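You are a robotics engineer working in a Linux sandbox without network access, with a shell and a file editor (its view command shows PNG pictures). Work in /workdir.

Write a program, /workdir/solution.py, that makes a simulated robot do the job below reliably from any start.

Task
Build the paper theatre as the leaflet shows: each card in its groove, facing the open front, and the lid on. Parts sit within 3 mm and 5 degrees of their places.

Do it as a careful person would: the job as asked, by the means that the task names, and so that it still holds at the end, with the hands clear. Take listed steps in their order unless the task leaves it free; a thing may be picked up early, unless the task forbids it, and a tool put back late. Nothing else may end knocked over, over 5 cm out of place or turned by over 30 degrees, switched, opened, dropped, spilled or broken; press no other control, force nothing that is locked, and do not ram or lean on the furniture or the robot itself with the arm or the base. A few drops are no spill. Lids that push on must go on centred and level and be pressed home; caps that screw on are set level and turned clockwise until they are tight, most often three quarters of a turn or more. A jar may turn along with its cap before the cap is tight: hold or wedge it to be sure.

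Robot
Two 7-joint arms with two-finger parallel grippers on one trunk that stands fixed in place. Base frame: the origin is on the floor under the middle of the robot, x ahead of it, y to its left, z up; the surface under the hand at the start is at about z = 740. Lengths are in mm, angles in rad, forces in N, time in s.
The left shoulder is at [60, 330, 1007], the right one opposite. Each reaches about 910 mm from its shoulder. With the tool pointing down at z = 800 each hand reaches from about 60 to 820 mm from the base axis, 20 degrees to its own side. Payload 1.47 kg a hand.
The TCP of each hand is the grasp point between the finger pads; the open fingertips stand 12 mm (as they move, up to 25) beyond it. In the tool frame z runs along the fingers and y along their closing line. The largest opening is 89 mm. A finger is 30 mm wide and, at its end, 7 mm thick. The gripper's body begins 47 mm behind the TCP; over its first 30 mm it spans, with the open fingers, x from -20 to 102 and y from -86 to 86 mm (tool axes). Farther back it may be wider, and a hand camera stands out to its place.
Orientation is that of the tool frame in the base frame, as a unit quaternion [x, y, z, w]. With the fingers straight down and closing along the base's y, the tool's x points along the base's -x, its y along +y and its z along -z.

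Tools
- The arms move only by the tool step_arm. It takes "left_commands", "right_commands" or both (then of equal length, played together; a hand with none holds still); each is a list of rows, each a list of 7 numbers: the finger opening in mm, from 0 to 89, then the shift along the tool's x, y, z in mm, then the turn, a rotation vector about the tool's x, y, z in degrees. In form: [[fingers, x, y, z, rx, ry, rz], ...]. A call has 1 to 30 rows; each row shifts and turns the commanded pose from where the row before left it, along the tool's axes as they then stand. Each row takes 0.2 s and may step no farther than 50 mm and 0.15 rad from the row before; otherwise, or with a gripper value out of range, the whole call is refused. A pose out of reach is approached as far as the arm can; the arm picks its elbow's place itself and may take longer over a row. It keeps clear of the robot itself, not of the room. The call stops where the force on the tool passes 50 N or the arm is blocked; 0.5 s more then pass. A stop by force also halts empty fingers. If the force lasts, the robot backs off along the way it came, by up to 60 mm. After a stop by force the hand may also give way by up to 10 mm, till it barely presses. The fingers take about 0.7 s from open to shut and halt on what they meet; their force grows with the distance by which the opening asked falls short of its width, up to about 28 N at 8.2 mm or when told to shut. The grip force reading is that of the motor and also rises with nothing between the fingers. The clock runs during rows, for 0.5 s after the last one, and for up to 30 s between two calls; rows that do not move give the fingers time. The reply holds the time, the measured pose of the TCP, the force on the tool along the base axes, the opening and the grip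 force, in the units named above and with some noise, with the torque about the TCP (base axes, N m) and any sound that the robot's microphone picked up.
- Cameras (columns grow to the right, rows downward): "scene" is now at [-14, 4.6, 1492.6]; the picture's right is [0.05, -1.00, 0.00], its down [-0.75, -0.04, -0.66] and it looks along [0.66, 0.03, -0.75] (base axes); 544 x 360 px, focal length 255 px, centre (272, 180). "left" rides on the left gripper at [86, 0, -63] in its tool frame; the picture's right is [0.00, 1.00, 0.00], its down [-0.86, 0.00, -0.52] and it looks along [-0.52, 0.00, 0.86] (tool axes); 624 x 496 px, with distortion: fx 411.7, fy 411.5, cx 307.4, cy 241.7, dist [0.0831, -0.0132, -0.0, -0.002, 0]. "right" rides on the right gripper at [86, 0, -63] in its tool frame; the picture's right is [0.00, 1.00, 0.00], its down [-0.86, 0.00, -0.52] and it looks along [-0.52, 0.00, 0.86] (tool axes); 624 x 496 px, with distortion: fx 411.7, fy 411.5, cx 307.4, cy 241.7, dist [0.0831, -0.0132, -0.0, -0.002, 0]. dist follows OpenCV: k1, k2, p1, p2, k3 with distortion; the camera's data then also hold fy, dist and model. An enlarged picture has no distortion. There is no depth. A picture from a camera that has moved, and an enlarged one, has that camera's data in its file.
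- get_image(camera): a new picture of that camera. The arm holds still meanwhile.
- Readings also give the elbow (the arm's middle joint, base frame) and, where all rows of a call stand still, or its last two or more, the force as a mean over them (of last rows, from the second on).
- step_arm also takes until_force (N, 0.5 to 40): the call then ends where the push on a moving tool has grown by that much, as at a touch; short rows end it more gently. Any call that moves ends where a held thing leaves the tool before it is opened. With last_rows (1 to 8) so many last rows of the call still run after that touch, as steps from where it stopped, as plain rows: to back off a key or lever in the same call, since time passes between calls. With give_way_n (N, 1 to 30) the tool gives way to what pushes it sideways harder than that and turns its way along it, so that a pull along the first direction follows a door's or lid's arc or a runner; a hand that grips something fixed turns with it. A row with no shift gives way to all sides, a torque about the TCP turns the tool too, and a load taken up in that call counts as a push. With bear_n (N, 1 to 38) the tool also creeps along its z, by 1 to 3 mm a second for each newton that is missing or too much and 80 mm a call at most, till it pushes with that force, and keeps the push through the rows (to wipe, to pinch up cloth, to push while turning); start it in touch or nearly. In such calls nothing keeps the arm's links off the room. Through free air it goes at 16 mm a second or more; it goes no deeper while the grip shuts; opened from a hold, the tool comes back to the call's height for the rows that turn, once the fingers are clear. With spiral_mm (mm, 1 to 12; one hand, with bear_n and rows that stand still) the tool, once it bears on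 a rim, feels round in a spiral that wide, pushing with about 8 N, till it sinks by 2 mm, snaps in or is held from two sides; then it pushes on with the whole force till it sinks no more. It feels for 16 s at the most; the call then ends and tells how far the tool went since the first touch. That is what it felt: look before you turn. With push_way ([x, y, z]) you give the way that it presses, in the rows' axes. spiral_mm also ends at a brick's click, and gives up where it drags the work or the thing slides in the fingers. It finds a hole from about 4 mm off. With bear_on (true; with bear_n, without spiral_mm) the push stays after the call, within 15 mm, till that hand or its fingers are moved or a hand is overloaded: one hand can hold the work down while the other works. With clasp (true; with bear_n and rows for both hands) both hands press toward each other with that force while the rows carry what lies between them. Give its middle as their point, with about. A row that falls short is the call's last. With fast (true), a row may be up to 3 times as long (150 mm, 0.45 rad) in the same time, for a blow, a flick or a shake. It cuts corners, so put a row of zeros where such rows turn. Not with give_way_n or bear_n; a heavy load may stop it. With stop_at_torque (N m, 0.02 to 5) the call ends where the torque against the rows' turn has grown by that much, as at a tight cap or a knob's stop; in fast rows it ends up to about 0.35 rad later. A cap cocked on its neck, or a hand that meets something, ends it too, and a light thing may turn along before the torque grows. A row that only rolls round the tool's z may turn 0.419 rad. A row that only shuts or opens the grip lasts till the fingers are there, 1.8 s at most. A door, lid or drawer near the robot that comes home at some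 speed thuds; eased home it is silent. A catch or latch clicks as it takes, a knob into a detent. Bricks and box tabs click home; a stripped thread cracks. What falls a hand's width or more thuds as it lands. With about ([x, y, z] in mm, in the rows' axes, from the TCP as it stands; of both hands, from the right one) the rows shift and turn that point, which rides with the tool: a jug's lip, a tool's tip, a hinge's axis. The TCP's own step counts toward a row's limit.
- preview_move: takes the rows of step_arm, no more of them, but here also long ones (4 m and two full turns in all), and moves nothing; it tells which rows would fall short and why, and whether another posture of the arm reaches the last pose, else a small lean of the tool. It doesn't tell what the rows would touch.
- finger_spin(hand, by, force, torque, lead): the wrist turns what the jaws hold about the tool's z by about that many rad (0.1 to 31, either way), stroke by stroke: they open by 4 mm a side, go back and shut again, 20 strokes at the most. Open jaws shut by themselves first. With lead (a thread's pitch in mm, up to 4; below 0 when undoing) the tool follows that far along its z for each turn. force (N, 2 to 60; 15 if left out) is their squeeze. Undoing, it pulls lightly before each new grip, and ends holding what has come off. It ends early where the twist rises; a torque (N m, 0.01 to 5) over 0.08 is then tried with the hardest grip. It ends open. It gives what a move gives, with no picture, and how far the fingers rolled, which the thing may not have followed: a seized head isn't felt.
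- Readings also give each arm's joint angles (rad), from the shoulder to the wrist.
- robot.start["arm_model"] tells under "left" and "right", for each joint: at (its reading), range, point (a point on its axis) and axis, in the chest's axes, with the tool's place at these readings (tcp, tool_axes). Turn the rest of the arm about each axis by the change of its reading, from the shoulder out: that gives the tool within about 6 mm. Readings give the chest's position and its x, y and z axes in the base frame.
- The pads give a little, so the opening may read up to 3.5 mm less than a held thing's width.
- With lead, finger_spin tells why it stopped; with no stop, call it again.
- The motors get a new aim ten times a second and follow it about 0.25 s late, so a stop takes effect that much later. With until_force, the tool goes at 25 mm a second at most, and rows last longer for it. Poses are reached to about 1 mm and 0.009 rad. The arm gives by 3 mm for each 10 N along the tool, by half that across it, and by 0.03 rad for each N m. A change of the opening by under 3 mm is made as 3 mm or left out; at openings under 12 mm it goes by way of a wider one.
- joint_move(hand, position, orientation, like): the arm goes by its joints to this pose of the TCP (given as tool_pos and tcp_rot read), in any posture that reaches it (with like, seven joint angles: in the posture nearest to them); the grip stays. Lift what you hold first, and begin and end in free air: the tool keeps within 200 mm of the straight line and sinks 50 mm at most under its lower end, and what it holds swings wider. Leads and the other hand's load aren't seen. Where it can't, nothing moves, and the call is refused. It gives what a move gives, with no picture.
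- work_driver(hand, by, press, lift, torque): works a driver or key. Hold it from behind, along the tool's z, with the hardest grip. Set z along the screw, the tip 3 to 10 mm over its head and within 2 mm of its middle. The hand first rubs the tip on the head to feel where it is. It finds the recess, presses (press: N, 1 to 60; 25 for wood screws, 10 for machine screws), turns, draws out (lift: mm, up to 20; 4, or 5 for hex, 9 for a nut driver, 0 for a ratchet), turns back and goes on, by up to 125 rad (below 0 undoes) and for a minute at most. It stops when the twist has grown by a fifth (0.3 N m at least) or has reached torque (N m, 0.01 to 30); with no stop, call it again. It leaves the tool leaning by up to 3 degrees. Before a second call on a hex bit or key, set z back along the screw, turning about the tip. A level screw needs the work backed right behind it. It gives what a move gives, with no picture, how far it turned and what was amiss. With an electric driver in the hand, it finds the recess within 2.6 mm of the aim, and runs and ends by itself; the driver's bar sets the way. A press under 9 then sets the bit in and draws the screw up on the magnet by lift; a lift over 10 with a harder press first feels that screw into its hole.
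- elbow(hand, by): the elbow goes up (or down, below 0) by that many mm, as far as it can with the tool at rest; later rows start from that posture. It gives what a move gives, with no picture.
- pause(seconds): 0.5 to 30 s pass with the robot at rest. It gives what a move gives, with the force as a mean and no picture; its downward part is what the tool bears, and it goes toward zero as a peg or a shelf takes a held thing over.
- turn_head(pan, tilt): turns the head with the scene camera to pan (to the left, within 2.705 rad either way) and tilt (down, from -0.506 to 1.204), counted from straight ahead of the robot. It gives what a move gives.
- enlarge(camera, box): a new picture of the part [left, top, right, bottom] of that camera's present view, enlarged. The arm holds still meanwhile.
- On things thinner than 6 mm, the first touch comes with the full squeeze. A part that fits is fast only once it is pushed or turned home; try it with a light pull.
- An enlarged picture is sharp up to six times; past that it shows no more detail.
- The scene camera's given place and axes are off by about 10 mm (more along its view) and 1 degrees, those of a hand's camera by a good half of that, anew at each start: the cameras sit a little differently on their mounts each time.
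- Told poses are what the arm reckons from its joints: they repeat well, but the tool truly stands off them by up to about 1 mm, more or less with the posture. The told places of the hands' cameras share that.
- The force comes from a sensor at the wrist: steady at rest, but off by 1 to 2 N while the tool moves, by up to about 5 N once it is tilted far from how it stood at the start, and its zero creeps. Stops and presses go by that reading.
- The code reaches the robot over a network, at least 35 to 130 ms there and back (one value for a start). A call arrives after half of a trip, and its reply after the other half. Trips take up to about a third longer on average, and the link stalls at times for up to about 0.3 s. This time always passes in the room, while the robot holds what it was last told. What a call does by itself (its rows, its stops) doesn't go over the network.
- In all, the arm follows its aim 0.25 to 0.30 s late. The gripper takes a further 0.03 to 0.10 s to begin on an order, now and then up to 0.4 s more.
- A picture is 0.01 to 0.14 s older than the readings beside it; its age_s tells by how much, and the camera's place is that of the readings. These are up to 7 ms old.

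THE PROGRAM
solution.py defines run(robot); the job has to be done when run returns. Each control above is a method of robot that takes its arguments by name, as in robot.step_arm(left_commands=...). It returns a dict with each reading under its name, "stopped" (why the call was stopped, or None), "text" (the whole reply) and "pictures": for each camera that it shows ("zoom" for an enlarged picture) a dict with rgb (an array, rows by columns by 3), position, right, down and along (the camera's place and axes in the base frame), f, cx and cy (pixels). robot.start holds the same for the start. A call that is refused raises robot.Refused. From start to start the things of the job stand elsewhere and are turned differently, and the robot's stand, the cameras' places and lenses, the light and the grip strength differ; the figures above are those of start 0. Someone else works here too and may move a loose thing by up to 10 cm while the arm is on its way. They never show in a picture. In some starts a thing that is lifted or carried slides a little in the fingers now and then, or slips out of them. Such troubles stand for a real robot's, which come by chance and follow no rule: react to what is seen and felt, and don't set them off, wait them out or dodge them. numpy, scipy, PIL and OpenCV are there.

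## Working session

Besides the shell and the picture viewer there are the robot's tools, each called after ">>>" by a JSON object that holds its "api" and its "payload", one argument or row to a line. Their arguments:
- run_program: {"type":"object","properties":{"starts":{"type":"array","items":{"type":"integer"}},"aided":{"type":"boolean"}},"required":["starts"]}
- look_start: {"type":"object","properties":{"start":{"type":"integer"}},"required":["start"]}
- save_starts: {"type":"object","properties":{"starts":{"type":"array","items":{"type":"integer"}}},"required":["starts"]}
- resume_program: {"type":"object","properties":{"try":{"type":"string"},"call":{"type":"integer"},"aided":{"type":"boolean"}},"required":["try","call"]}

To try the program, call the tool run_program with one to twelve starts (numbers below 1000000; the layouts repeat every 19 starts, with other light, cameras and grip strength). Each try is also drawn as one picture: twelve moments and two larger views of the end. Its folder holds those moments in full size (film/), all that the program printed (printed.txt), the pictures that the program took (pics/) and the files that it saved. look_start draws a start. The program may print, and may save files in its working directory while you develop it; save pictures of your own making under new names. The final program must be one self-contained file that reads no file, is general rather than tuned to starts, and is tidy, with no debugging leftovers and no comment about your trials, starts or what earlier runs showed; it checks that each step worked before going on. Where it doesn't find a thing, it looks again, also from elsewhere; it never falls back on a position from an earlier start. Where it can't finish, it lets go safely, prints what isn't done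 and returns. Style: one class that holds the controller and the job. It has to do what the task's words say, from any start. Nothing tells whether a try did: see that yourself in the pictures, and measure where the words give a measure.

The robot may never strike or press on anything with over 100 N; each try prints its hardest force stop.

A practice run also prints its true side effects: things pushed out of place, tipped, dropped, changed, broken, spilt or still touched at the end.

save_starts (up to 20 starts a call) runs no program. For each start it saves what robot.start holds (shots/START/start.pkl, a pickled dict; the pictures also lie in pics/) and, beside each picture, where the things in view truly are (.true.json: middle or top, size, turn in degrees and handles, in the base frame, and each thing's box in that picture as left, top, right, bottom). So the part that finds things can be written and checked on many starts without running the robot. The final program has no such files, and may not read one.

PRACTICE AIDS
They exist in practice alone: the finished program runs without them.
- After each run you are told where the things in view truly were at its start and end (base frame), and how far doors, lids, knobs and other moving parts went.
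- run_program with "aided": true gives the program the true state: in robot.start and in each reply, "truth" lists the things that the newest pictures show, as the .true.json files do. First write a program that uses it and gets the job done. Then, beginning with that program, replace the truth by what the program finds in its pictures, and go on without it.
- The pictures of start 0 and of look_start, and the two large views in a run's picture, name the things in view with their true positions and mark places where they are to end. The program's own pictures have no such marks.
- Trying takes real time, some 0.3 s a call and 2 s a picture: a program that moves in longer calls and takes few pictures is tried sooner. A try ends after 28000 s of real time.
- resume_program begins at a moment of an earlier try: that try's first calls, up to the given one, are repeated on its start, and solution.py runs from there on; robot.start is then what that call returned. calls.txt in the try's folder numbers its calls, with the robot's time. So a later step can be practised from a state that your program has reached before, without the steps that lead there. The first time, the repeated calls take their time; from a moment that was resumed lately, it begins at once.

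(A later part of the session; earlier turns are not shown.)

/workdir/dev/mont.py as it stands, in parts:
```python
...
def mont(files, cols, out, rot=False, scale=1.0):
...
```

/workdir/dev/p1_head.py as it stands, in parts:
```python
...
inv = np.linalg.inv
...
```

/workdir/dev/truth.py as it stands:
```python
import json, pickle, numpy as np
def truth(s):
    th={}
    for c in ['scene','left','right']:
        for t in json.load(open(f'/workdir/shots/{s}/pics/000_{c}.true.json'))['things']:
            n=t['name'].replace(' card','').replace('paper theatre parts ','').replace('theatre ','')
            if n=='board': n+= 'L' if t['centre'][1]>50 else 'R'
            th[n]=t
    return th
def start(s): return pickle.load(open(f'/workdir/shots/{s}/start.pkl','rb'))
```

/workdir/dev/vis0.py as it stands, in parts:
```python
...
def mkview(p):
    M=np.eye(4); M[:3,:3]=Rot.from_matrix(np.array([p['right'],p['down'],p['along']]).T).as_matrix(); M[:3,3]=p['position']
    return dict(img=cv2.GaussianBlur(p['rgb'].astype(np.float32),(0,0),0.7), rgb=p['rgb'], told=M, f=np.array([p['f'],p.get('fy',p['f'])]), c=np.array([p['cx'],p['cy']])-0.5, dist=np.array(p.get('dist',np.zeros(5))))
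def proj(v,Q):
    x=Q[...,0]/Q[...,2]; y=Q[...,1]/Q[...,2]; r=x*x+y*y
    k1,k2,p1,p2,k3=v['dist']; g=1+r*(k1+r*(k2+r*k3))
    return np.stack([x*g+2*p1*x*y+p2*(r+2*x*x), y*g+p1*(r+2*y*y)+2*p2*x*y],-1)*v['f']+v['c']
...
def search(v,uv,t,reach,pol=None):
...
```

>>> {"api": "run_program", "payload": {
  "starts": [19,20,21,22,23,24,25,27,28],
  "aided": true
}}

```text
start 19: the program ran to its end; ended at 38 s after 29 calls; force stops 0; side effects: none; picture: runs/008_start19/film.png
truly, at the start (base frame, mm): theatre case middle [691.0, 50.0, 791.0], turned -29.0 degrees; sky card middle [714.0, -336.0, 791.0], turned -97.0 degrees; mountain card middle [607.0, 251.0, 791.0], turned -97.0 degrees; pine card middle [704.0, 380.0, 791.0], turned -97.0 degrees; cottage card middle [619.0, -330.0, 791.0], turned -97.0 degrees; orchard card middle [550.0, 399.0, 791.0], turned -97.0 degrees; fence card middle [680.0, -196.0, 791.0], turned -97.0 degrees; arch card middle [764.0, 231.0, 791.0], turned -97.0 degrees; theatre lid middle [536.0, -189.0, 763.0], turned -97.0 degrees; paper theatre parts board middle [609.0, -253.0, 749.0], turned -97.0 degrees
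truly, at the end (base frame, mm): theatre case middle [691.0, 50.0, 791.0], turned -29.0 degrees; sky card middle [714.0, -336.0, 791.0], turned -97.0 degrees; mountain card middle [607.0, 251.0, 791.0], turned -97.0 degrees; pine card middle [704.0, 380.0, 791.0], turned -97.0 degrees; cottage card middle [619.0, -330.0, 791.0], turned -97.0 degrees; orchard card middle [550.0, 399.0, 791.0], turned -97.0 degrees; fence card middle [680.0, -196.0, 791.0], turned -97.0 degrees; arch card middle [764.0, 231.0, 791.0], turned -97.0 degrees; theatre lid middle [536.0, -189.0, 763.0], turned -97.0 degrees; paper theatre parts board middle [657.0, 315.0, 749.0], turned -97.0 degrees; paper theatre parts board middle [609.0, -253.0, 749.0], turned -97.0 degrees
left 7.0 [-0.262, 0.106, -0.084, 1.731, 0.01, 1.307, -1.916] [139.1, 356.0, 1292.9]
right 10.7 [-0.213, 0.101, -0.133, 1.74, 0.016, 1.299, -1.92] [137.9, -353.9, 1293.0]
case [671.  60. 941.   0.  -0.   0.  90.] [-2.2 -0.9 -1.1] [0.318, 0.757, 0.182, 1.038, -0.127, 1.353, -1.096]
mountain [567. 256. 906.   0.  -0.   0.  83.] [0.6 0.6 0.6] [-0.009, 0.208, 0.162, 1.967, -0.042, 0.97, -1.52]
arch [724. 236. 906.   0.  -0.   0.  83.] [0.1 0.3 0.3] [0.058, 0.792, 0.145, 1.07, -0.108, 1.286, -1.504]
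pine [664. 385. 906.   0.  -0.   0.  83.] [ 0.2  0.2 -0.2] [-0.157, 0.517, 0.086, 1.52, -0.047, 1.108, -1.756]
orchard [510. 404. 906.   0.  -0.   0.  83.] [-0.2  0.  -0.8] [-0.234, 0.028, 0.072, 2.194, -0.005, 0.918, -1.852]
sky [ 674. -331.  906.   -0.    0.    0.  263.] [-1.   0.3 -0.8] [0.007, 0.541, -0.012, 1.478, 0.009, 1.126, -1.457]
cottage [ 579. -325.  906.   -0.    0.    0.  263.] [-0.7 -0.5  0.1] [0.012, 0.225, -0.003, 1.941, 0.002, 0.979, -1.443]
fence [ 640. -191.  906.   -0.    0.    0.  263.] [0.8 0.4 0. ] [0.178, 0.48, 0.072, 1.574, -0.038, 1.087, -1.187]
lid [ 536. -189.  893.   -0.   -0.    0.  270.] [ 0.  -0.6 -0.4] [0.176, 0.171, 0.117, 2.058, -0.028, 0.915, -1.264]

start 20: the program ran to its end; ended at 32 s after 29 calls; force stops 0; side effects: none; picture: runs/008_start20/film.png
truly, at the start (base frame, mm): theatre case middle [598.0, 101.0, 791.0], turned -139.0 degrees; sky card middle [670.0, -292.0, 791.0], turned -90.0 degrees; mountain card middle [576.0, 284.0, 791.0], turned -84.0 degrees; pine card middle [642.0, 431.0, 791.0], turned -84.0 degrees; cottage card middle [575.0, -296.0, 791.0], turned -90.0 degrees; orchard card middle [488.0, 416.0, 791.0], turned -84.0 degrees; fence card middle [621.0, -157.0, 791.0], turned -90.0 degrees; arch card middle [734.0, 300.0, 791.0], turned -84.0 degrees; theatre lid middle [478.0, -165.0, 763.0], turned -90.0 degrees; paper theatre parts board middle [557.0, -221.0, 749.0], turned -90.0 degrees
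truly, at the end (base frame, mm): theatre case middle [598.0, 101.0, 791.0], turned -139.0 degrees; sky card middle [670.0, -292.0, 791.0], turned -90.0 degrees; mountain card middle [576.0, 284.0, 791.0], turned -84.0 degrees; pine card middle [642.0, 431.0, 791.0], turned -84.0 degrees; cottage card middle [575.0, -296.0, 791.0], turned -90.0 degrees; orchard card middle [488.0, 416.0, 791.0], turned -84.0 degrees; fence card middle [621.0, -157.0, 791.0], turned -90.0 degrees; arch card middle [734.0, 300.0, 791.0], turned -84.0 degrees; theatre lid middle [478.0, -165.0, 763.0], turned -90.0 degrees; paper theatre parts board middle [611.0, 358.0, 749.0], turned -84.0 degrees; paper theatre parts board middle [557.0, -221.0, 749.0], turned -90.0 degrees
left 3.3 [-0.246, 0.099, -0.099, 1.74, 0.014, 1.297, -1.918] [137.1, 354.8, 1293.2]
right 7.2 [-0.258, 0.099, -0.084, 1.74, 0.003, 1.299, -1.909] [136.9, -355.1, 1292.9]
case [578. 111. 941.   0.  -0.   0.  90.] [-0.9 -0.2 -1.5] [0.206, 0.335, 0.225, 1.7, -0.084, 1.115, -1.115]
mountain [536. 280. 906.   0.   0.  -0.  96.] [-0.6  0.8  0.3] [-0.002, 0.096, 0.108, 2.11, -0.016, 0.935, -1.347]
arch [694. 296. 906.   0.   0.  -0.  96.] [ 0.2 -0.8 -0.7] [-0.007, 0.627, 0.087, 1.344, -0.058, 1.175, -1.379]
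pine [602. 427. 906.   0.   0.  -0.  96.] [0.2 1.2 0.1] [-0.218, 0.325, 0.044, 1.803, -0.017, 1.014, -1.637]
orchard [448. 412. 906.   0.   0.  -0.  96.] [ 0.7  0.1 -0.1] [-0.237, -0.162, 0.03, 2.403, 0.005, 0.901, -1.682]
sky [ 630. -292.  906.   -0.   -0.    0.  270.] [0.4 0.8 0. ] [-0.002, 0.396, 0.08, 1.7, -0.031, 1.051, -1.48]
cottage [ 535. -296.  906.   -0.   -0.    0.  270.] [-0.2 -0.1  0.2] [-0.016, 0.091, 0.091, 2.117, -0.016, 0.935, -1.482]
fence [ 581. -157.  906.   -0.   -0.    0.  270.] [-0.3  0.   1.2] [0.15, 0.321, 0.188, 1.812, -0.065, 1.014, -1.208]
lid [ 478. -165.  893.   -0.   -0.    0.  270.] [ 0.4 -0.6 -0.9] [0.157, 0.028, 0.22, 2.239, -0.014, 0.874, -1.185]

start 21: the program ran to its end; ended at 38 s after 29 calls; force stops 0; side effects: none; picture: runs/008_start21/film.png
truly, at the start (base frame, mm): theatre case middle [648.0, 136.0, 791.0], turned -84.0 degrees; sky card middle [747.0, -169.0, 791.0], turned -81.0 degrees; mountain card middle [609.0, 393.0, 791.0], turned -83.0 degrees; pine card middle [672.0, 542.0, 791.0], turned -83.0 degrees; cottage card middle [654.0, -188.0, 791.0], turned -81.0 degrees; orchard card middle [519.0, 523.0, 791.0], turned -83.0 degrees; fence card middle [678.0, -43.0, 791.0], turned -81.0 degrees; arch card middle [766.0, 412.0, 791.0], turned -83.0 degrees; theatre lid middle [550.0, -83.0, 763.0], turned -173.0 degrees
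truly, at the end (base frame, mm): theatre case middle [648.0, 136.0, 791.0], turned -84.0 degrees; sky card middle [747.0, -169.0, 791.0], turned -81.0 degrees; mountain card middle [609.0, 393.0, 791.0], turned -83.0 degrees; pine card middle [672.0, 542.0, 791.0], turned -83.0 degrees; cottage card middle [654.0, -188.0, 791.0], turned -81.0 degrees; orchard card middle [519.0, 523.0, 791.0], turned -83.0 degrees; fence card middle [678.0, -43.0, 791.0], turned -81.0 degrees; arch card middle [766.0, 412.0, 791.0], turned -83.0 degrees; theatre lid middle [550.0, -83.0, 763.0], turned -173.0 degrees; paper theatre parts board middle [642.0, 467.0, 749.0], turned -83.0 degrees
left 4.1 [-0.237, 0.101, -0.108, 1.742, 0.005, 1.297, -1.911] [138.0, 355.1, 1293.0]
right 11.1 [-0.239, 0.108, -0.11, 1.731, 0.017, 1.307, -1.929] [139.9, -354.9, 1293.0]
case [628. 146. 941.   0.  -0.   0.  90.] [-0.8 -0.5  0.3] [0.185, 0.456, 0.161, 1.511, -0.07, 1.183, -1.216]
mountain [569. 388. 906.   0.   0.  -0.  97.] [-0.3  0.5  1.1] [-0.127, 0.199, 0.014, 1.974, -0.003, 0.965, -1.56]
arch [726. 407. 906.   0.   0.  -0.  97.] [ 0.4 -0.2  0.5] [-0.126, 0.784, 0.019, 1.079, -0.016, 1.276, -1.557]
pine [632. 537. 906.   0.   0.  -0.  97.] [-0.8 -0.   0. ] [-0.337, 0.52, -0.012, 1.51, 0.003, 1.114, -1.798]
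orchard [479. 518. 906.   0.   0.  -0.  97.] [ 0.2 -0.4 -0.5] [-0.382, 0.037, -0.037, 2.185, -0.002, 0.916, -1.868]
sky [ 707. -175.  906.   -0.   -0.    0.  279.] [ 1.2 -0.2 -0.1] [0.171, 0.766, 0.105, 1.114, -0.077, 1.265, -1.454]
cottage [ 614. -194.  906.   -0.   -0.    0.  279.] [-0.3 -0.1 -0.3] [0.133, 0.391, 0.127, 1.71, -0.058, 1.042, -1.449]
fence [638. -49. 906.  -0.  -0.   0. 279.] [-0.2 -0.2  0.4] [0.335, 0.66, 0.171, 1.295, -0.115, 1.196, -1.211]
lid [550. -83. 893.  -0.  -0.   0. 270.] [-0.1 -0.5  0.1] [0.307, 0.333, 0.175, 1.836, -0.066, 0.972, -1.063]

start 22: the program ran to its end; ended at 34 s after 29 calls; force stops 0; side effects: none; picture: runs/008_start22/film.png
truly, at the start (base frame, mm): theatre case middle [615.0, 78.0, 791.0], turned -67.0 degrees; sky card middle [676.0, -262.0, 791.0], turned -92.0 degrees; mountain card middle [579.0, 294.0, 791.0], turned -88.0 degrees; pine card middle [654.0, 437.0, 791.0], turned -88.0 degrees; cottage card middle [581.0, -263.0, 791.0], turned -92.0 degrees; orchard card middle [499.0, 431.0, 791.0], turned -88.0 degrees; fence card middle [631.0, -125.0, 791.0], turned -92.0 degrees; arch card middle [737.0, 300.0, 791.0], turned -88.0 degrees; theatre lid middle [487.0, -129.0, 763.0], turned -92.0 degrees; paper theatre parts board middle [565.0, -188.0, 749.0], turned -92.0 degrees
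truly, at the end (base frame, mm): theatre case middle [615.0, 78.0, 791.0], turned -67.0 degrees; sky card middle [676.0, -262.0, 791.0], turned -92.0 degrees; mountain card middle [579.0, 294.0, 791.0], turned -88.0 degrees; pine card middle [654.0, 437.0, 791.0], turned -88.0 degrees; cottage card middle [581.0, -263.0, 791.0], turned -92.0 degrees; orchard card middle [499.0, 431.0, 791.0], turned -88.0 degrees; fence card middle [631.0, -125.0, 791.0], turned -92.0 degrees; arch card middle [737.0, 300.0, 791.0], turned -88.0 degrees; theatre lid middle [487.0, -129.0, 763.0], turned -92.0 degrees; paper theatre parts board middle [618.0, 366.0, 749.0], turned -88.0 degrees; paper theatre parts board middle [565.0, -188.0, 749.0], turned -92.0 degrees
left 4.2 [-0.262, 0.106, -0.082, 1.731, 0.007, 1.307, -1.92] [139.1, 356.0, 1293.1]
right 8.0 [-0.244, 0.101, -0.099, 1.74, 0.009, 1.3, -1.92] [138.1, -355.0, 1293.0]
case [595.  88. 941.   0.  -0.   0.  90.] [2.1 1.8 0.9] [0.232, 0.428, 0.232, 1.559, -0.105, 1.166, -1.08]
mountain [539. 293. 906.   0.   0.  -0.  92.] [0.5 0.6 0.1] [-0.038, 0.103, 0.119, 2.101, -0.016, 0.934, -1.447]
arch [697. 299. 906.   0.   0.  -0.  92.] [-0.1 -0.2  0.3] [-0.023, 0.634, 0.103, 1.333, -0.066, 1.178, -1.45]
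pine [614. 436. 906.   0.   0.  -0.  92.] [ 0.2 -0.1 -1.1] [-0.241, 0.368, 0.061, 1.744, -0.026, 1.03, -1.709]
orchard [459. 430. 906.   0.   0.  -0.  92.] [0.2 0.2 0.7] [-0.284, -0.113, 0.035, 2.349, 0.014, 0.911, -1.794]
sky [ 636. -261.  906.   -0.    0.    0.  268.] [-1.1  1.   1. ] [0.051, 0.419, 0.082, 1.665, -0.037, 1.059, -1.4]
cottage [ 541. -262.  906.   -0.    0.    0.  268.] [-0.1 -0.5  0. ] [0.045, 0.119, 0.098, 2.082, -0.012, 0.941, -1.386]
fence [ 591. -124.  906.   -0.    0.    0.  268.] [ 1.   0.3 -1.1] [0.218, 0.396, 0.18, 1.707, -0.084, 1.047, -1.103]
lid [ 487. -129.  893.   -0.   -0.    0.  270.] [ 0.2 -1.  -0.1] [0.216, 0.096, 0.225, 2.154, -0.023, 0.894, -1.114]

start 23: the program ran to its end; ended at 36 s after 29 calls; force stops 0; side effects: none; picture: runs/008_start23/film.png
truly, at the start (base frame, mm): theatre case middle [640.0, 72.0, 791.0], turned 116.0 degrees; sky card middle [693.0, -284.0, 791.0], turned -97.0 degrees; mountain card middle [571.0, 312.0, 791.0], turned -92.0 degrees; pine card middle [657.0, 449.0, 791.0], turned -92.0 degrees; cottage card middle [598.0, -277.0, 791.0], turned -97.0 degrees; orchard card middle [503.0, 455.0, 791.0], turned -92.0 degrees; fence card middle [660.0, -144.0, 791.0], turned -97.0 degrees; arch card middle [729.0, 305.0, 791.0], turned -92.0 degrees; theatre lid middle [516.0, -136.0, 763.0], turned -97.0 degrees; paper theatre parts board middle [616.0, 380.0, 749.0], turned -92.0 degrees
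truly, at the end (base frame, mm): theatre case middle [640.0, 72.0, 791.0], turned 116.0 degrees; sky card middle [693.0, -284.0, 791.0], turned -97.0 degrees; mountain card middle [571.0, 312.0, 791.0], turned -92.0 degrees; pine card middle [657.0, 449.0, 791.0], turned -92.0 degrees; cottage card middle [598.0, -277.0, 791.0], turned -97.0 degrees; orchard card middle [503.0, 455.0, 791.0], turned -92.0 degrees; fence card middle [660.0, -144.0, 791.0], turned -97.0 degrees; arch card middle [729.0, 305.0, 791.0], turned -92.0 degrees; theatre lid middle [516.0, -136.0, 763.0], turned -97.0 degrees; paper theatre parts board middle [616.0, 380.0, 749.0], turned -92.0 degrees; paper theatre parts board middle [589.0, -201.0, 749.0], turned -97.0 degrees
left 3.6 [-0.195, 0.101, -0.155, 1.738, 0.017, 1.3, -1.925] [138.1, 354.1, 1292.8]
right 10.3 [-0.291, 0.103, -0.051, 1.738, 0.003, 1.299, -1.911] [138.0, -356.0, 1293.1]
case [620.  82. 941.   0.  -0.   0.  90.] [ 1.8  0.4 -0.4] [0.298, 0.52, 0.157, 1.415, -0.084, 1.213, -1.101]
mountain [531. 313. 906.   0.  -0.   0.  88.] [-0.3  1.2  0. ] [-0.01, 0.079, 0.044, 2.131, -0.003, 0.939, -1.573]
arch [689. 306. 906.   0.  -0.   0.  88.] [ 0.2 -0.4  0. ] [0.003, 0.6, 0.049, 1.382, -0.03, 1.159, -1.553]
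pine [617. 450. 906.   0.  -0.   0.  88.] [-1.  -0.6  0.6] [-0.213, 0.382, 0.0, 1.717, 0.0, 1.042, -1.82]
orchard [463. 456. 906.   0.  -0.   0.  88.] [ 0.1 -0.6 -0.1] [-0.265, -0.08, -0.037, 2.314, -0.003, 0.908, -1.899]
sky [ 653. -279.  906.   -0.    0.    0.  263.] [0.6 0.6 0.8] [0.04, 0.473, 0.056, 1.581, -0.028, 1.086, -1.342]
cottage [ 558. -272.  906.   -0.    0.    0.  263.] [-0.2 -0.3  0.5] [0.044, 0.166, 0.075, 2.019, -0.014, 0.953, -1.319]
fence [ 620. -139.  906.   -0.    0.    0.  263.] [-1.3  0.8 -0.1] [0.208, 0.464, 0.148, 1.602, -0.073, 1.082, -1.08]
lid [ 516. -136.  893.   -0.   -0.    0.  270.] [ 0.1 -0.7 -0.4] [0.206, 0.171, 0.202, 2.058, -0.042, 0.916, -1.143]

start 24: the program ran to its end; ended at 36 s after 29 calls; force stops 0; side effects: none; picture: runs/008_start24/film.png
truly, at the start (base frame, mm): theatre case middle [712.0, 101.0, 791.0], turned 119.0 degrees; sky card middle [825.0, -277.0, 791.0], turned -83.0 degrees; mountain card middle [660.0, 320.0, 791.0], turned -93.0 degrees; pine card middle [747.0, 455.0, 791.0], turned -93.0 degrees; cottage card middle [732.0, -294.0, 791.0], turned -83.0 degrees; orchard card middle [592.0, 464.0, 791.0], turned -93.0 degrees; fence card middle [758.0, -149.0, 791.0], turned -83.0 degrees; arch card middle [818.0, 311.0, 791.0], turned -93.0 degrees; theatre lid middle [617.0, -178.0, 763.0], turned -83.0 degrees; paper theatre parts board middle [703.0, -222.0, 749.0], turned -83.0 degrees
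truly, at the end (base frame, mm): theatre case middle [712.0, 101.0, 791.0], turned 119.0 degrees; sky card middle [825.0, -277.0, 791.0], turned -83.0 degrees; mountain card middle [660.0, 320.0, 791.0], turned -93.0 degrees; pine card middle [747.0, 455.0, 791.0], turned -93.0 degrees; cottage card middle [732.0, -294.0, 791.0], turned -83.0 degrees; orchard card middle [592.0, 464.0, 791.0], turned -93.0 degrees; fence card middle [758.0, -149.0, 791.0], turned -83.0 degrees; arch card middle [818.0, 311.0, 791.0], turned -93.0 degrees; theatre lid middle [617.0, -178.0, 763.0], turned -83.0 degrees; paper theatre parts board middle [705.0, 387.0, 749.0], turned -93.0 degrees; paper theatre parts board middle [703.0, -222.0, 749.0], turned -83.0 degrees
left 6.8 [-0.316, 0.108, -0.026, 1.73, 0.002, 1.309, -1.916] [139.1, 357.1, 1292.9]
right 10.7 [-0.199, 0.105, -0.15, 1.733, 0.019, 1.306, -1.923] [139.0, -354.0, 1293.1]
case [692. 111. 941.   0.  -0.   0.  90.] [-0.8 -0.3  0.6] [0.257, 0.771, 0.141, 1.005, -0.101, 1.372, -1.196]
mountain [620. 322. 906.   0.  -0.   0.  87.] [0.5 0.  0.7] [-0.077, 0.354, 0.105, 1.763, -0.045, 1.023, -1.578]
arch [778. 313. 906.  -0.  -5.   0.  87.] [-0.1 -0.3 -1.3] [-0.021, 0.951, 0.098, 0.82, -0.079, 1.281, -1.569]
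pine [707. 457. 906.   0.  -0.   0.  87.] [-0.1  0.3  1.2] [-0.25, 0.726, 0.087, 1.176, -0.061, 1.237, -1.787]
orchard [552. 466. 906.   0.  -0.   0.  87.] [ 0.3 -0.1  0.4] [-0.3, 0.199, 0.035, 1.976, -0.012, 0.969, -1.885]
sky [ 785. -282.  906.    0.   -7.    0.  277.] [-0.8  1.1  1. ] [0.063, 0.942, 0.009, 0.836, -0.003, 1.232, -1.628]
cottage [ 692. -299.  906.   -0.   -0.    0.  277.] [ 0.1 -0.1 -0.6] [0.04, 0.611, 0.014, 1.368, -0.009, 1.159, -1.639]
fence [ 718. -154.  906.   -0.   -0.    0.  277.] [ 0.2 -0.1 -0.5] [0.232, 0.845, 0.054, 0.979, -0.044, 1.316, -1.414]
lid [ 617. -178.  893.   -0.   -0.    0.  270.] [-0.2 -0.5  0.8] [0.225, 0.428, 0.049, 1.688, -0.024, 1.031, -1.286]

start 25: the program ran to its end; ended at 35 s after 29 calls; force stops 0; side effects: none; picture: runs/008_start25/film.png
truly, at the start (base frame, mm): theatre case middle [608.0, 122.0, 791.0], turned 88.0 degrees; sky card middle [705.0, -291.0, 791.0], turned -90.0 degrees; mountain card middle [563.0, 312.0, 791.0], turned -90.0 degrees; pine card middle [642.0, 453.0, 791.0], turned -90.0 degrees; cottage card middle [610.0, -296.0, 791.0], turned -90.0 degrees; orchard card middle [487.0, 452.0, 791.0], turned -90.0 degrees; fence card middle [656.0, -156.0, 791.0], turned -90.0 degrees; arch card middle [721.0, 313.0, 791.0], turned -90.0 degrees; theatre lid middle [512.0, -166.0, 763.0], turned -90.0 degrees; paper theatre parts board middle [604.0, 382.0, 749.0], turned -90.0 degrees
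truly, at the end (base frame, mm): theatre case middle [608.0, 122.0, 791.0], turned 88.0 degrees; sky card middle [705.0, -291.0, 791.0], turned -90.0 degrees; mountain card middle [563.0, 312.0, 791.0], turned -90.0 degrees; pine card middle [642.0, 453.0, 791.0], turned -90.0 degrees; cottage card middle [610.0, -296.0, 791.0], turned -90.0 degrees; orchard card middle [487.0, 452.0, 791.0], turned -90.0 degrees; fence card middle [656.0, -156.0, 791.0], turned -90.0 degrees; arch card middle [721.0, 313.0, 791.0], turned -90.0 degrees; theatre lid middle [512.0, -166.0, 763.0], turned -90.0 degrees; paper theatre parts board middle [604.0, 382.0, 749.0], turned -90.0 degrees; paper theatre parts board middle [592.0, -221.0, 749.0], turned -90.0 degrees
left 3.0 [-0.244, 0.103, -0.098, 1.735, 0.01, 1.306, -1.915] [138.1, 354.9, 1293.1]
right 9.8 [-0.321, 0.105, -0.023, 1.731, 0.005, 1.309, -1.915] [138.0, -356.9, 1293.1]
case [588. 132. 941.   0.  -0.   0.  90.] [-0.6 -0.6  0.1] [0.185, 0.339, 0.204, 1.688, -0.075, 1.124, -1.161]
mountain [523. 312. 906.   0.  -0.   0.  90.] [0.9 0.2 0. ] [-0.044, 0.052, 0.084, 2.164, -0.005, 0.923, -1.532]
arch [681. 313. 906.   0.  -0.   0.  90.] [-0.1 -0.3 -0.3] [-0.03, 0.569, 0.077, 1.436, -0.045, 1.136, -1.52]
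pine [602. 453. 906.   0.  -0.   0.  90.] [-0.2  0.1  0. ] [-0.244, 0.342, 0.024, 1.775, -0.01, 1.028, -1.789]
orchard [447. 452. 906.   0.  -0.   0.  90.] [ 0.5 -1.  -0.5] [-0.291, -0.131, -0.01, 2.372, -0.003, 0.902, -1.866]
sky [ 665. -291.  906.   -0.   -0.    0.  270.] [ 0.6  0.  -0.2] [0.017, 0.511, 0.061, 1.525, -0.038, 1.103, -1.484]
cottage [ 570. -296.  906.   -0.   -0.    0.  270.] [-0.5 -0.4 -0.2] [-0.005, 0.201, 0.073, 1.976, -0.012, 0.969, -1.497]
fence [ 616. -156.  906.   -0.   -0.    0.  270.] [-0.3  0.8 -0.1] [0.178, 0.431, 0.152, 1.653, -0.075, 1.059, -1.218]
lid [ 512. -166.  893.   -0.   -0.    0.  270.] [ 0.2 -1.2  0.1] [0.169, 0.127, 0.182, 2.112, -0.03, 0.909, -1.204]

start 27: the program ran to its end; ended at 31 s after 29 calls; force stops 0; side effects: none; picture: runs/008_start27/film.png
truly, at the start (base frame, mm): theatre case middle [589.0, 114.0, 791.0], turned -29.0 degrees; sky card middle [700.0, -297.0, 791.0], turned -97.0 degrees; mountain card middle [560.0, 286.0, 791.0], turned -88.0 degrees; pine card middle [634.0, 429.0, 791.0], turned -88.0 degrees; cottage card middle [605.0, -289.0, 791.0], turned -97.0 degrees; orchard card middle [480.0, 423.0, 791.0], turned -88.0 degrees; fence card middle [668.0, -156.0, 791.0], turned -97.0 degrees; arch card middle [718.0, 292.0, 791.0], turned -88.0 degrees; theatre lid middle [524.0, -148.0, 763.0], turned -97.0 degrees; paper theatre parts board middle [596.0, -213.0, 749.0], turned -97.0 degrees; paper theatre parts board middle [599.0, 358.0, 749.0], turned -88.0 degrees
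truly, at the end (base frame, mm): theatre case middle [589.0, 114.0, 791.0], turned -29.0 degrees; sky card middle [700.0, -297.0, 791.0], turned -97.0 degrees; mountain card middle [560.0, 286.0, 791.0], turned -88.0 degrees; pine card middle [634.0, 429.0, 791.0], turned -88.0 degrees; cottage card middle [605.0, -289.0, 791.0], turned -97.0 degrees; orchard card middle [480.0, 423.0, 791.0], turned -88.0 degrees; fence card middle [668.0, -156.0, 791.0], turned -97.0 degrees; arch card middle [718.0, 292.0, 791.0], turned -88.0 degrees; theatre lid middle [524.0, -148.0, 763.0], turned -97.0 degrees; paper theatre parts board middle [599.0, 358.0, 749.0], turned -88.0 degrees; paper theatre parts board middle [596.0, -213.0, 749.0], turned -97.0 degrees
left 2.9 [-0.257, 0.103, -0.087, 1.737, 0.01, 1.302, -1.92] [137.9, 355.0, 1293.0]
right 6.8 [-0.243, 0.105, -0.101, 1.735, 0.005, 1.302, -1.916] [139.1, -355.0, 1292.8]
case [569. 124. 941.   0.  -0.   0.  90.] [ 0.6  0.3 -2.1] [0.18, 0.298, 0.232, 1.752, -0.08, 1.105, -1.129]
mountain [520. 285. 906.   0.   0.  -0.  92.] [ 0.4  0.3 -0.3] [-0.019, 0.049, 0.119, 2.171, -0.003, 0.922, -1.438]
arch [678. 291. 906.   0.   0.  -0.  92.] [-0.   0.5  0.9] [-0.009, 0.557, 0.098, 1.454, -0.065, 1.129, -1.428]
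pine [594. 428. 906.   0.   0.  -0.  92.] [-0.   0.2 -0.2] [-0.225, 0.3, 0.047, 1.838, -0.014, 1.005, -1.709]
orchard [440. 422. 906.   0.   0.  -0.  92.] [ 0.2 -0.  -0.6] [-0.257, -0.182, 0.019, 2.423, 0.007, 0.901, -1.778]
sky [ 660. -292.  906.   -0.    0.    0.  263.] [0.  0.5 0.5] [0.03, 0.497, 0.044, 1.545, -0.023, 1.103, -1.372]
cottage [ 565. -284.  906.   -0.    0.    0.  263.] [-0.2  0.  -0.3] [0.033, 0.185, 0.061, 1.997, -0.014, 0.956, -1.349]
fence [ 628. -151.  906.   -0.    0.    0.  263.] [-0.2 -0.1 -0.3] [0.199, 0.478, 0.131, 1.581, -0.066, 1.087, -1.101]
lid [ 524. -148.  893.   -0.   -0.    0.  270.] [ 0.2 -1.3  0.3] [0.195, 0.18, 0.183, 2.046, -0.04, 0.922, -1.171]

start 28: the program ran to its end; ended at 33 s after 29 calls; force stops 0; side effects: none; picture: runs/008_start28/film.png
truly, at the start (base frame, mm): theatre case middle [650.0, 60.0, 791.0], turned 3.0 degrees; sky card middle [702.0, -240.0, 791.0], turned -68.0 degrees; mountain card middle [561.0, 268.0, 791.0], turned -80.0 degrees; pine card middle [615.0, 419.0, 791.0], turned -80.0 degrees; cottage card middle [616.0, -280.0, 791.0], turned -68.0 degrees; orchard card middle [463.0, 392.0, 791.0], turned -80.0 degrees; fence card middle [606.0, -133.0, 791.0], turned -68.0 degrees; arch card middle [717.0, 295.0, 791.0], turned -80.0 degrees; theatre lid middle [468.0, -212.0, 763.0], turned -64.0 degrees; paper theatre parts board middle [571.0, -217.0, 749.0], turned -68.0 degrees; paper theatre parts board middle [589.0, 344.0, 749.0], turned -80.0 degrees
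truly, at the end (base frame, mm): theatre case middle [650.0, 60.0, 791.0], turned 3.0 degrees; sky card middle [702.0, -240.0, 791.0], turned -68.0 degrees; mountain card middle [561.0, 268.0, 791.0], turned -80.0 degrees; pine card middle [615.0, 419.0, 791.0], turned -80.0 degrees; cottage card middle [616.0, -280.0, 791.0], turned -68.0 degrees; orchard card middle [463.0, 392.0, 791.0], turned -80.0 degrees; fence card middle [606.0, -133.0, 791.0], turned -68.0 degrees; arch card middle [717.0, 295.0, 791.0], turned -80.0 degrees; theatre lid middle [468.0, -212.0, 763.0], turned -64.0 degrees; paper theatre parts board middle [589.0, 344.0, 749.0], turned -80.0 degrees; paper theatre parts board middle [571.0, -217.0, 749.0], turned -68.0 degrees
left 3.2 [-0.248, 0.108, -0.098, 1.73, 0.012, 1.309, -1.923] [140.0, 354.8, 1293.1]
right 7.0 [-0.223, 0.098, -0.122, 1.744, 0.012, 1.297, -1.922] [137.1, -354.2, 1293.0]
case [630.  70. 941.   0.  -0.   0.  90.] [ 1.4 -0.1 -2.2] [0.29, 0.579, 0.195, 1.332, -0.115, 1.241, -1.077]
mountain [522. 261. 906.   0.   0.  -0. 100.] [0.2 0.6 0.3] [0.045, 0.059, 0.105, 2.155, -0.012, 0.923, -1.241]
arch [678. 288. 906.   0.   0.  -0. 100.] [ 0.2  0.5 -0.6] [0.012, 0.564, 0.073, 1.445, -0.045, 1.138, -1.299]
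pine [576. 412. 906.   0.   0.  -0. 100.] [0.2 0.  0. ] [-0.18, 0.234, 0.021, 1.929, 0.0, 0.979, -1.553]
orchard [424. 385. 906.   0.   0.  -0. 100.] [-0.   0.5  0.1] [-0.171, -0.262, 0.021, 2.499, 0.003, 0.906, -1.555]
sky [ 665. -255.  906.   -0.   -0.    0.  292.] [ 0.3  0.3 -0.1] [0.052, 0.532, 0.091, 1.491, -0.051, 1.127, -1.796]
cottage [ 579. -295.  906.   -0.   -0.    0.  292.] [-0.5 -0.8 -0.3] [-0.017, 0.225, 0.089, 1.946, -0.024, 0.969, -1.874]
fence [ 569. -148.  906.   -0.   -0.    0.  292.] [ 0.4 -0.1  0. ] [0.169, 0.295, 0.194, 1.852, -0.068, 0.998, -1.566]
lid [ 468. -212.  893.   -0.   -0.    0.  270.] [0.2 0.5 0.8] [0.129, -0.051, 0.152, 2.321, 0.01, 0.871, -1.293]
```

```bash
cd /workdir/dev; cat > data.py <<'EOF'
import pickle, glob, re, numpy as np
from truth import truth
def surveys():
    out=[]
    for f in sorted(glob.glob('/workdir/runs/00[78]_start*/log.pkl')):
        s=int(re.search(r'start(\d+)',f).group(1)); out.append((s,pickle.load(open(f,'rb')),truth(s%19)))
    return out
EOF
python3 -c "
from data import *; from mont import mont
S=surveys(); ims=[]
for s,log,t in [S[1],S[4],S[9]]:
    ims+=[l['pic']['rgb'][:,:,::-1] for l in log if l['tag']=='tile']
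mont(ims,3,'m.png',scale=0.85)
s,log,t=S[1]
mont([l['pic']['rgb'][:,:,::-1] for l in log[4:]],3,'m2.png',scale=0.6)
"
```

```text
(no output)
```

View /workdir/dev/m.png

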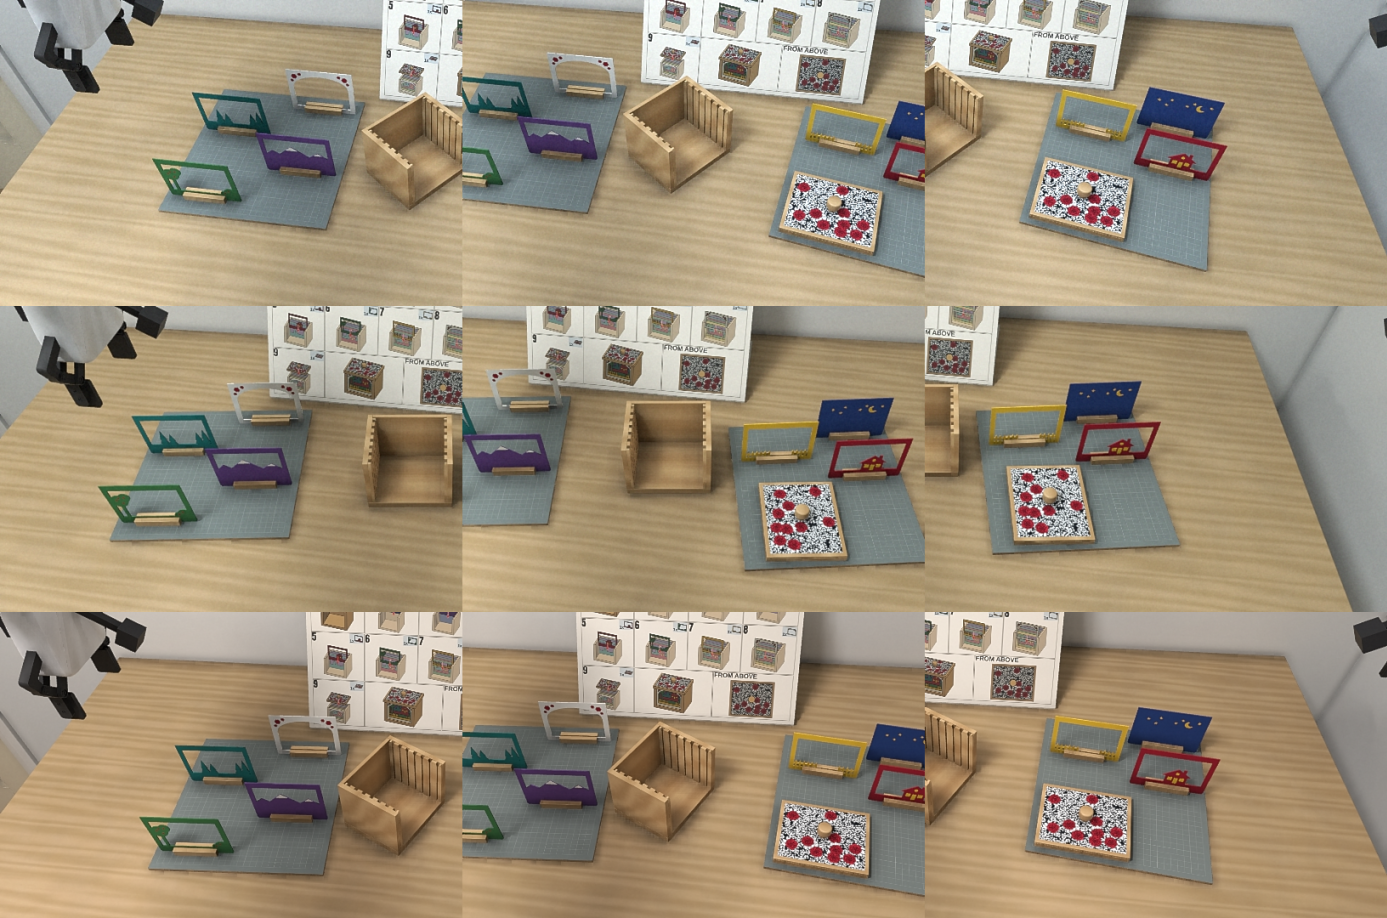

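View /workdir/dev/m2.png

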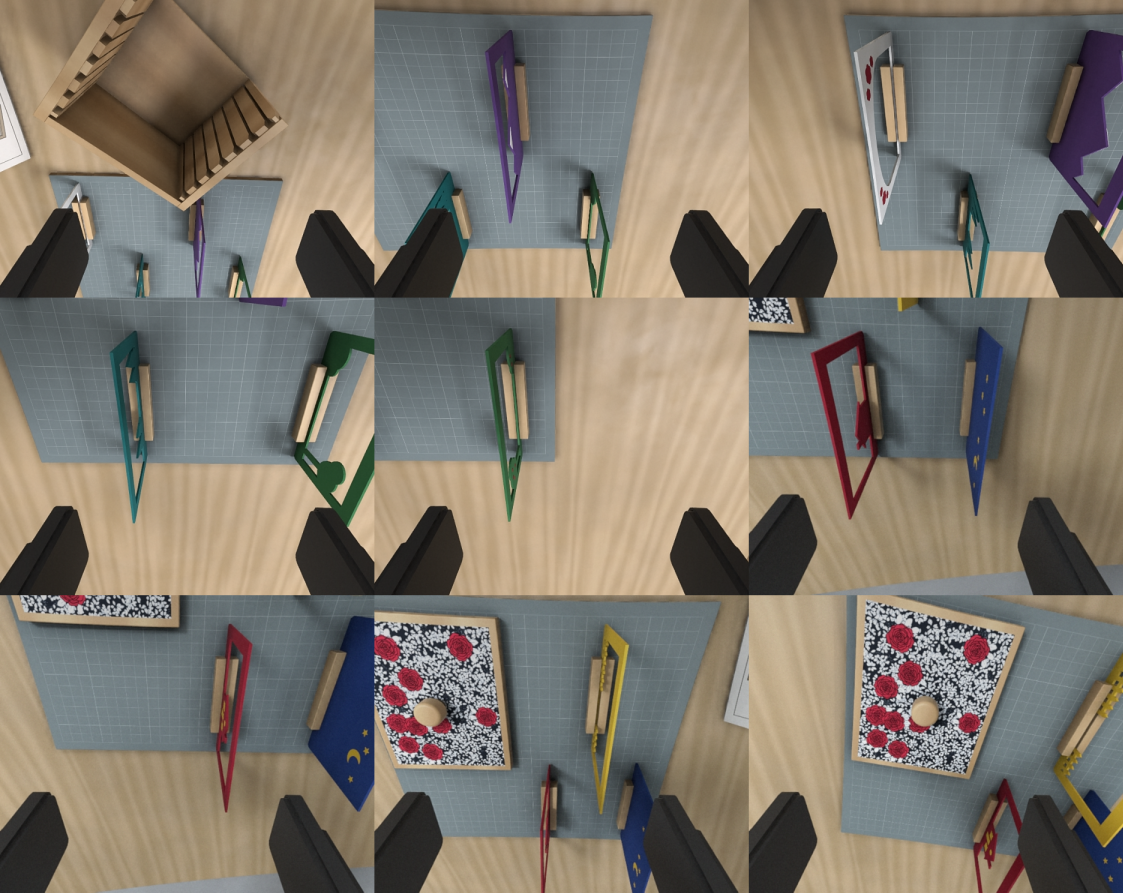

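```bash
cd /workdir/dev; cat > col.py <<'EOF'
from data import *; from vis0 import *; from mont import mont
S=surveys()
def chroma(c): c=np.log(np.asarray(c,float)+8); return np.stack([c[...,0]-c[...,1],c[...,2]-c[...,1],c[...,1]],-1)
win=dict(sky=(205,250,.5),mountain=(255,310,.35),pine=(160,195,.5),orchard=(95,155,.4),fence=(42,62,.62),cottage=(335,375,.6))
out={}
for s,log,t in S:
    for l in log[1:]:
        v=mkview(l['pic']); hsv=cv2.cvtColor(v['rgb'].astype(np.float32)/255,cv2.COLOR_RGB2HSV)
        for n in list(win)+['arch','mat','wood']:
            if l['tag'] not in('tile',n) and n not in('mat','wood'): continue
            if n in('mat','wood'):
                m=((hsv[...,0]>150)&(hsv[...,0]<260)&(hsv[...,1]<.4)&(hsv[...,2]>.25)&(hsv[...,2]<.7)) if n=='mat' else ((hsv[...,0]>20)&(hsv[...,0]<45)&(hsv[...,1]>.25))
                if m.sum()>5000: out.setdefault(n,[]).append(chroma(np.median(v['rgb'][m],0)))
                continue
            M=np.linalg.inv(v['told'])@T(t[n]['centre'],(0,0,np.radians(t[n]['yaw'])))
            uv=proj(v,app(M,np.array([[-60,0,-45],[60,0,-45],[60,0,45],[-60,0,45.]])))
            if (uv<0).any() or (uv>v['rgb'].shape[1::-1]).any(): continue
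            m=np.zeros(hsv.shape[:2],np.uint8); cv2.fillPoly(m,[uv.astype(np.int32)],1); m=cv2.dilate(m,np.ones((11,11) if l['tag']=='tile' else (31,31)))>0
            if n=='arch': m&=(hsv[...,1]<.15)&(hsv[...,2]>np.percentile(hsv[...,2][m&(hsv[...,1]<.2)],75))
            else:
                a,b,c=win[n]; m&=(((hsv[...,0]-a)%360)<b-a)&(hsv[...,1]>c)
            m=cv2.erode(m.astype(np.uint8),np.ones((2,2)))>0
            if m.sum()<30: print('few',s,n,l['tag']); continue
            out.setdefault(n,[]).append(chroma(np.median(v['rgb'][m],0)))
for n,a in out.items():
    a=np.array(a); print(n,len(a),'mean',np.round(a.mean(0),2),'min',np.round(a.min(0),2),'max',np.round(a.max(0),2))
# face-on pictures of cards and lid
s,log,t=S[0]; ims=[]
def rect(v,F,xs,zs,flat=False):
    X,Z=np.meshgrid(xs,zs); P=np.stack([X,Z,0*X],-1) if flat else np.stack([X,0*X,Z],-1)
    uv=proj(v,app(np.linalg.inv(v['told'])@F,P)).astype(np.float32); return cv2.remap(v['rgb'],uv,None,cv2.INTER_CUBIC)[:,:,::-1]
for n,i in [('sky',3),('mountain',1),('pine',1),('cottage',3),('orchard',1),('fence',3),('arch',1)]:
    ims.append(rect(mkview(log[i]['pic']),T(t[n]['centre'],(0,0,np.radians(t[n]['yaw']))),np.arange(-90,90,.6),np.arange(75,-75,-.6)))
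for s,log,t in [S[0],S[1],S[4],S[7],S[10]]:
    c=t['lid']['centre']; ims.append(rect(mkview(log[-1]['pic']),T([c[0],c[1],758],(0,0,np.radians(t['lid']['yaw']))),np.arange(-90,90,.6),np.arange(75,-75,-.6),True))
mont(ims,4,'m.png')
EOF
python3 col.py
```

```text
mountain 32 mean [0.32 0.55 3.88] min [0.22 0.45 3.69] max [0.38 0.62 4.09]
pine 23 mean [-0.85 -0.01  4.26] min [-1.   -0.08  3.99] max [-0.68  0.05  4.48]
orchard 23 mean [-0.51 -0.45  4.45] min [-0.58 -0.51  4.22] max [-0.37 -0.35  4.75]
arch 33 mean [ 0.01 -0.02  5.19] min [-0.07 -0.09  4.98] max [0.05 0.05 5.32]
mat 102 mean [-0.08  0.02  4.87] min [-0.16 -0.02  4.62] max [-0.02  0.08  5.09]
wood 129 mean [ 0.14 -0.24  5.06] min [ 0.08 -0.32  4.56] max [ 0.21 -0.16  5.38]
fence 32 mean [ 0.2  -1.07  4.99] min [ 0.14 -1.17  4.75] max [ 0.24 -0.93  5.33]
sky 23 mean [-0.31  0.55  4.02] min [-0.42  0.46  3.76] max [-0.18  0.65  4.19]
cottage 23 mean [1.2  0.23 3.56] min [1.01 0.12 3.18] max [1.35 0.35 4.04]
```

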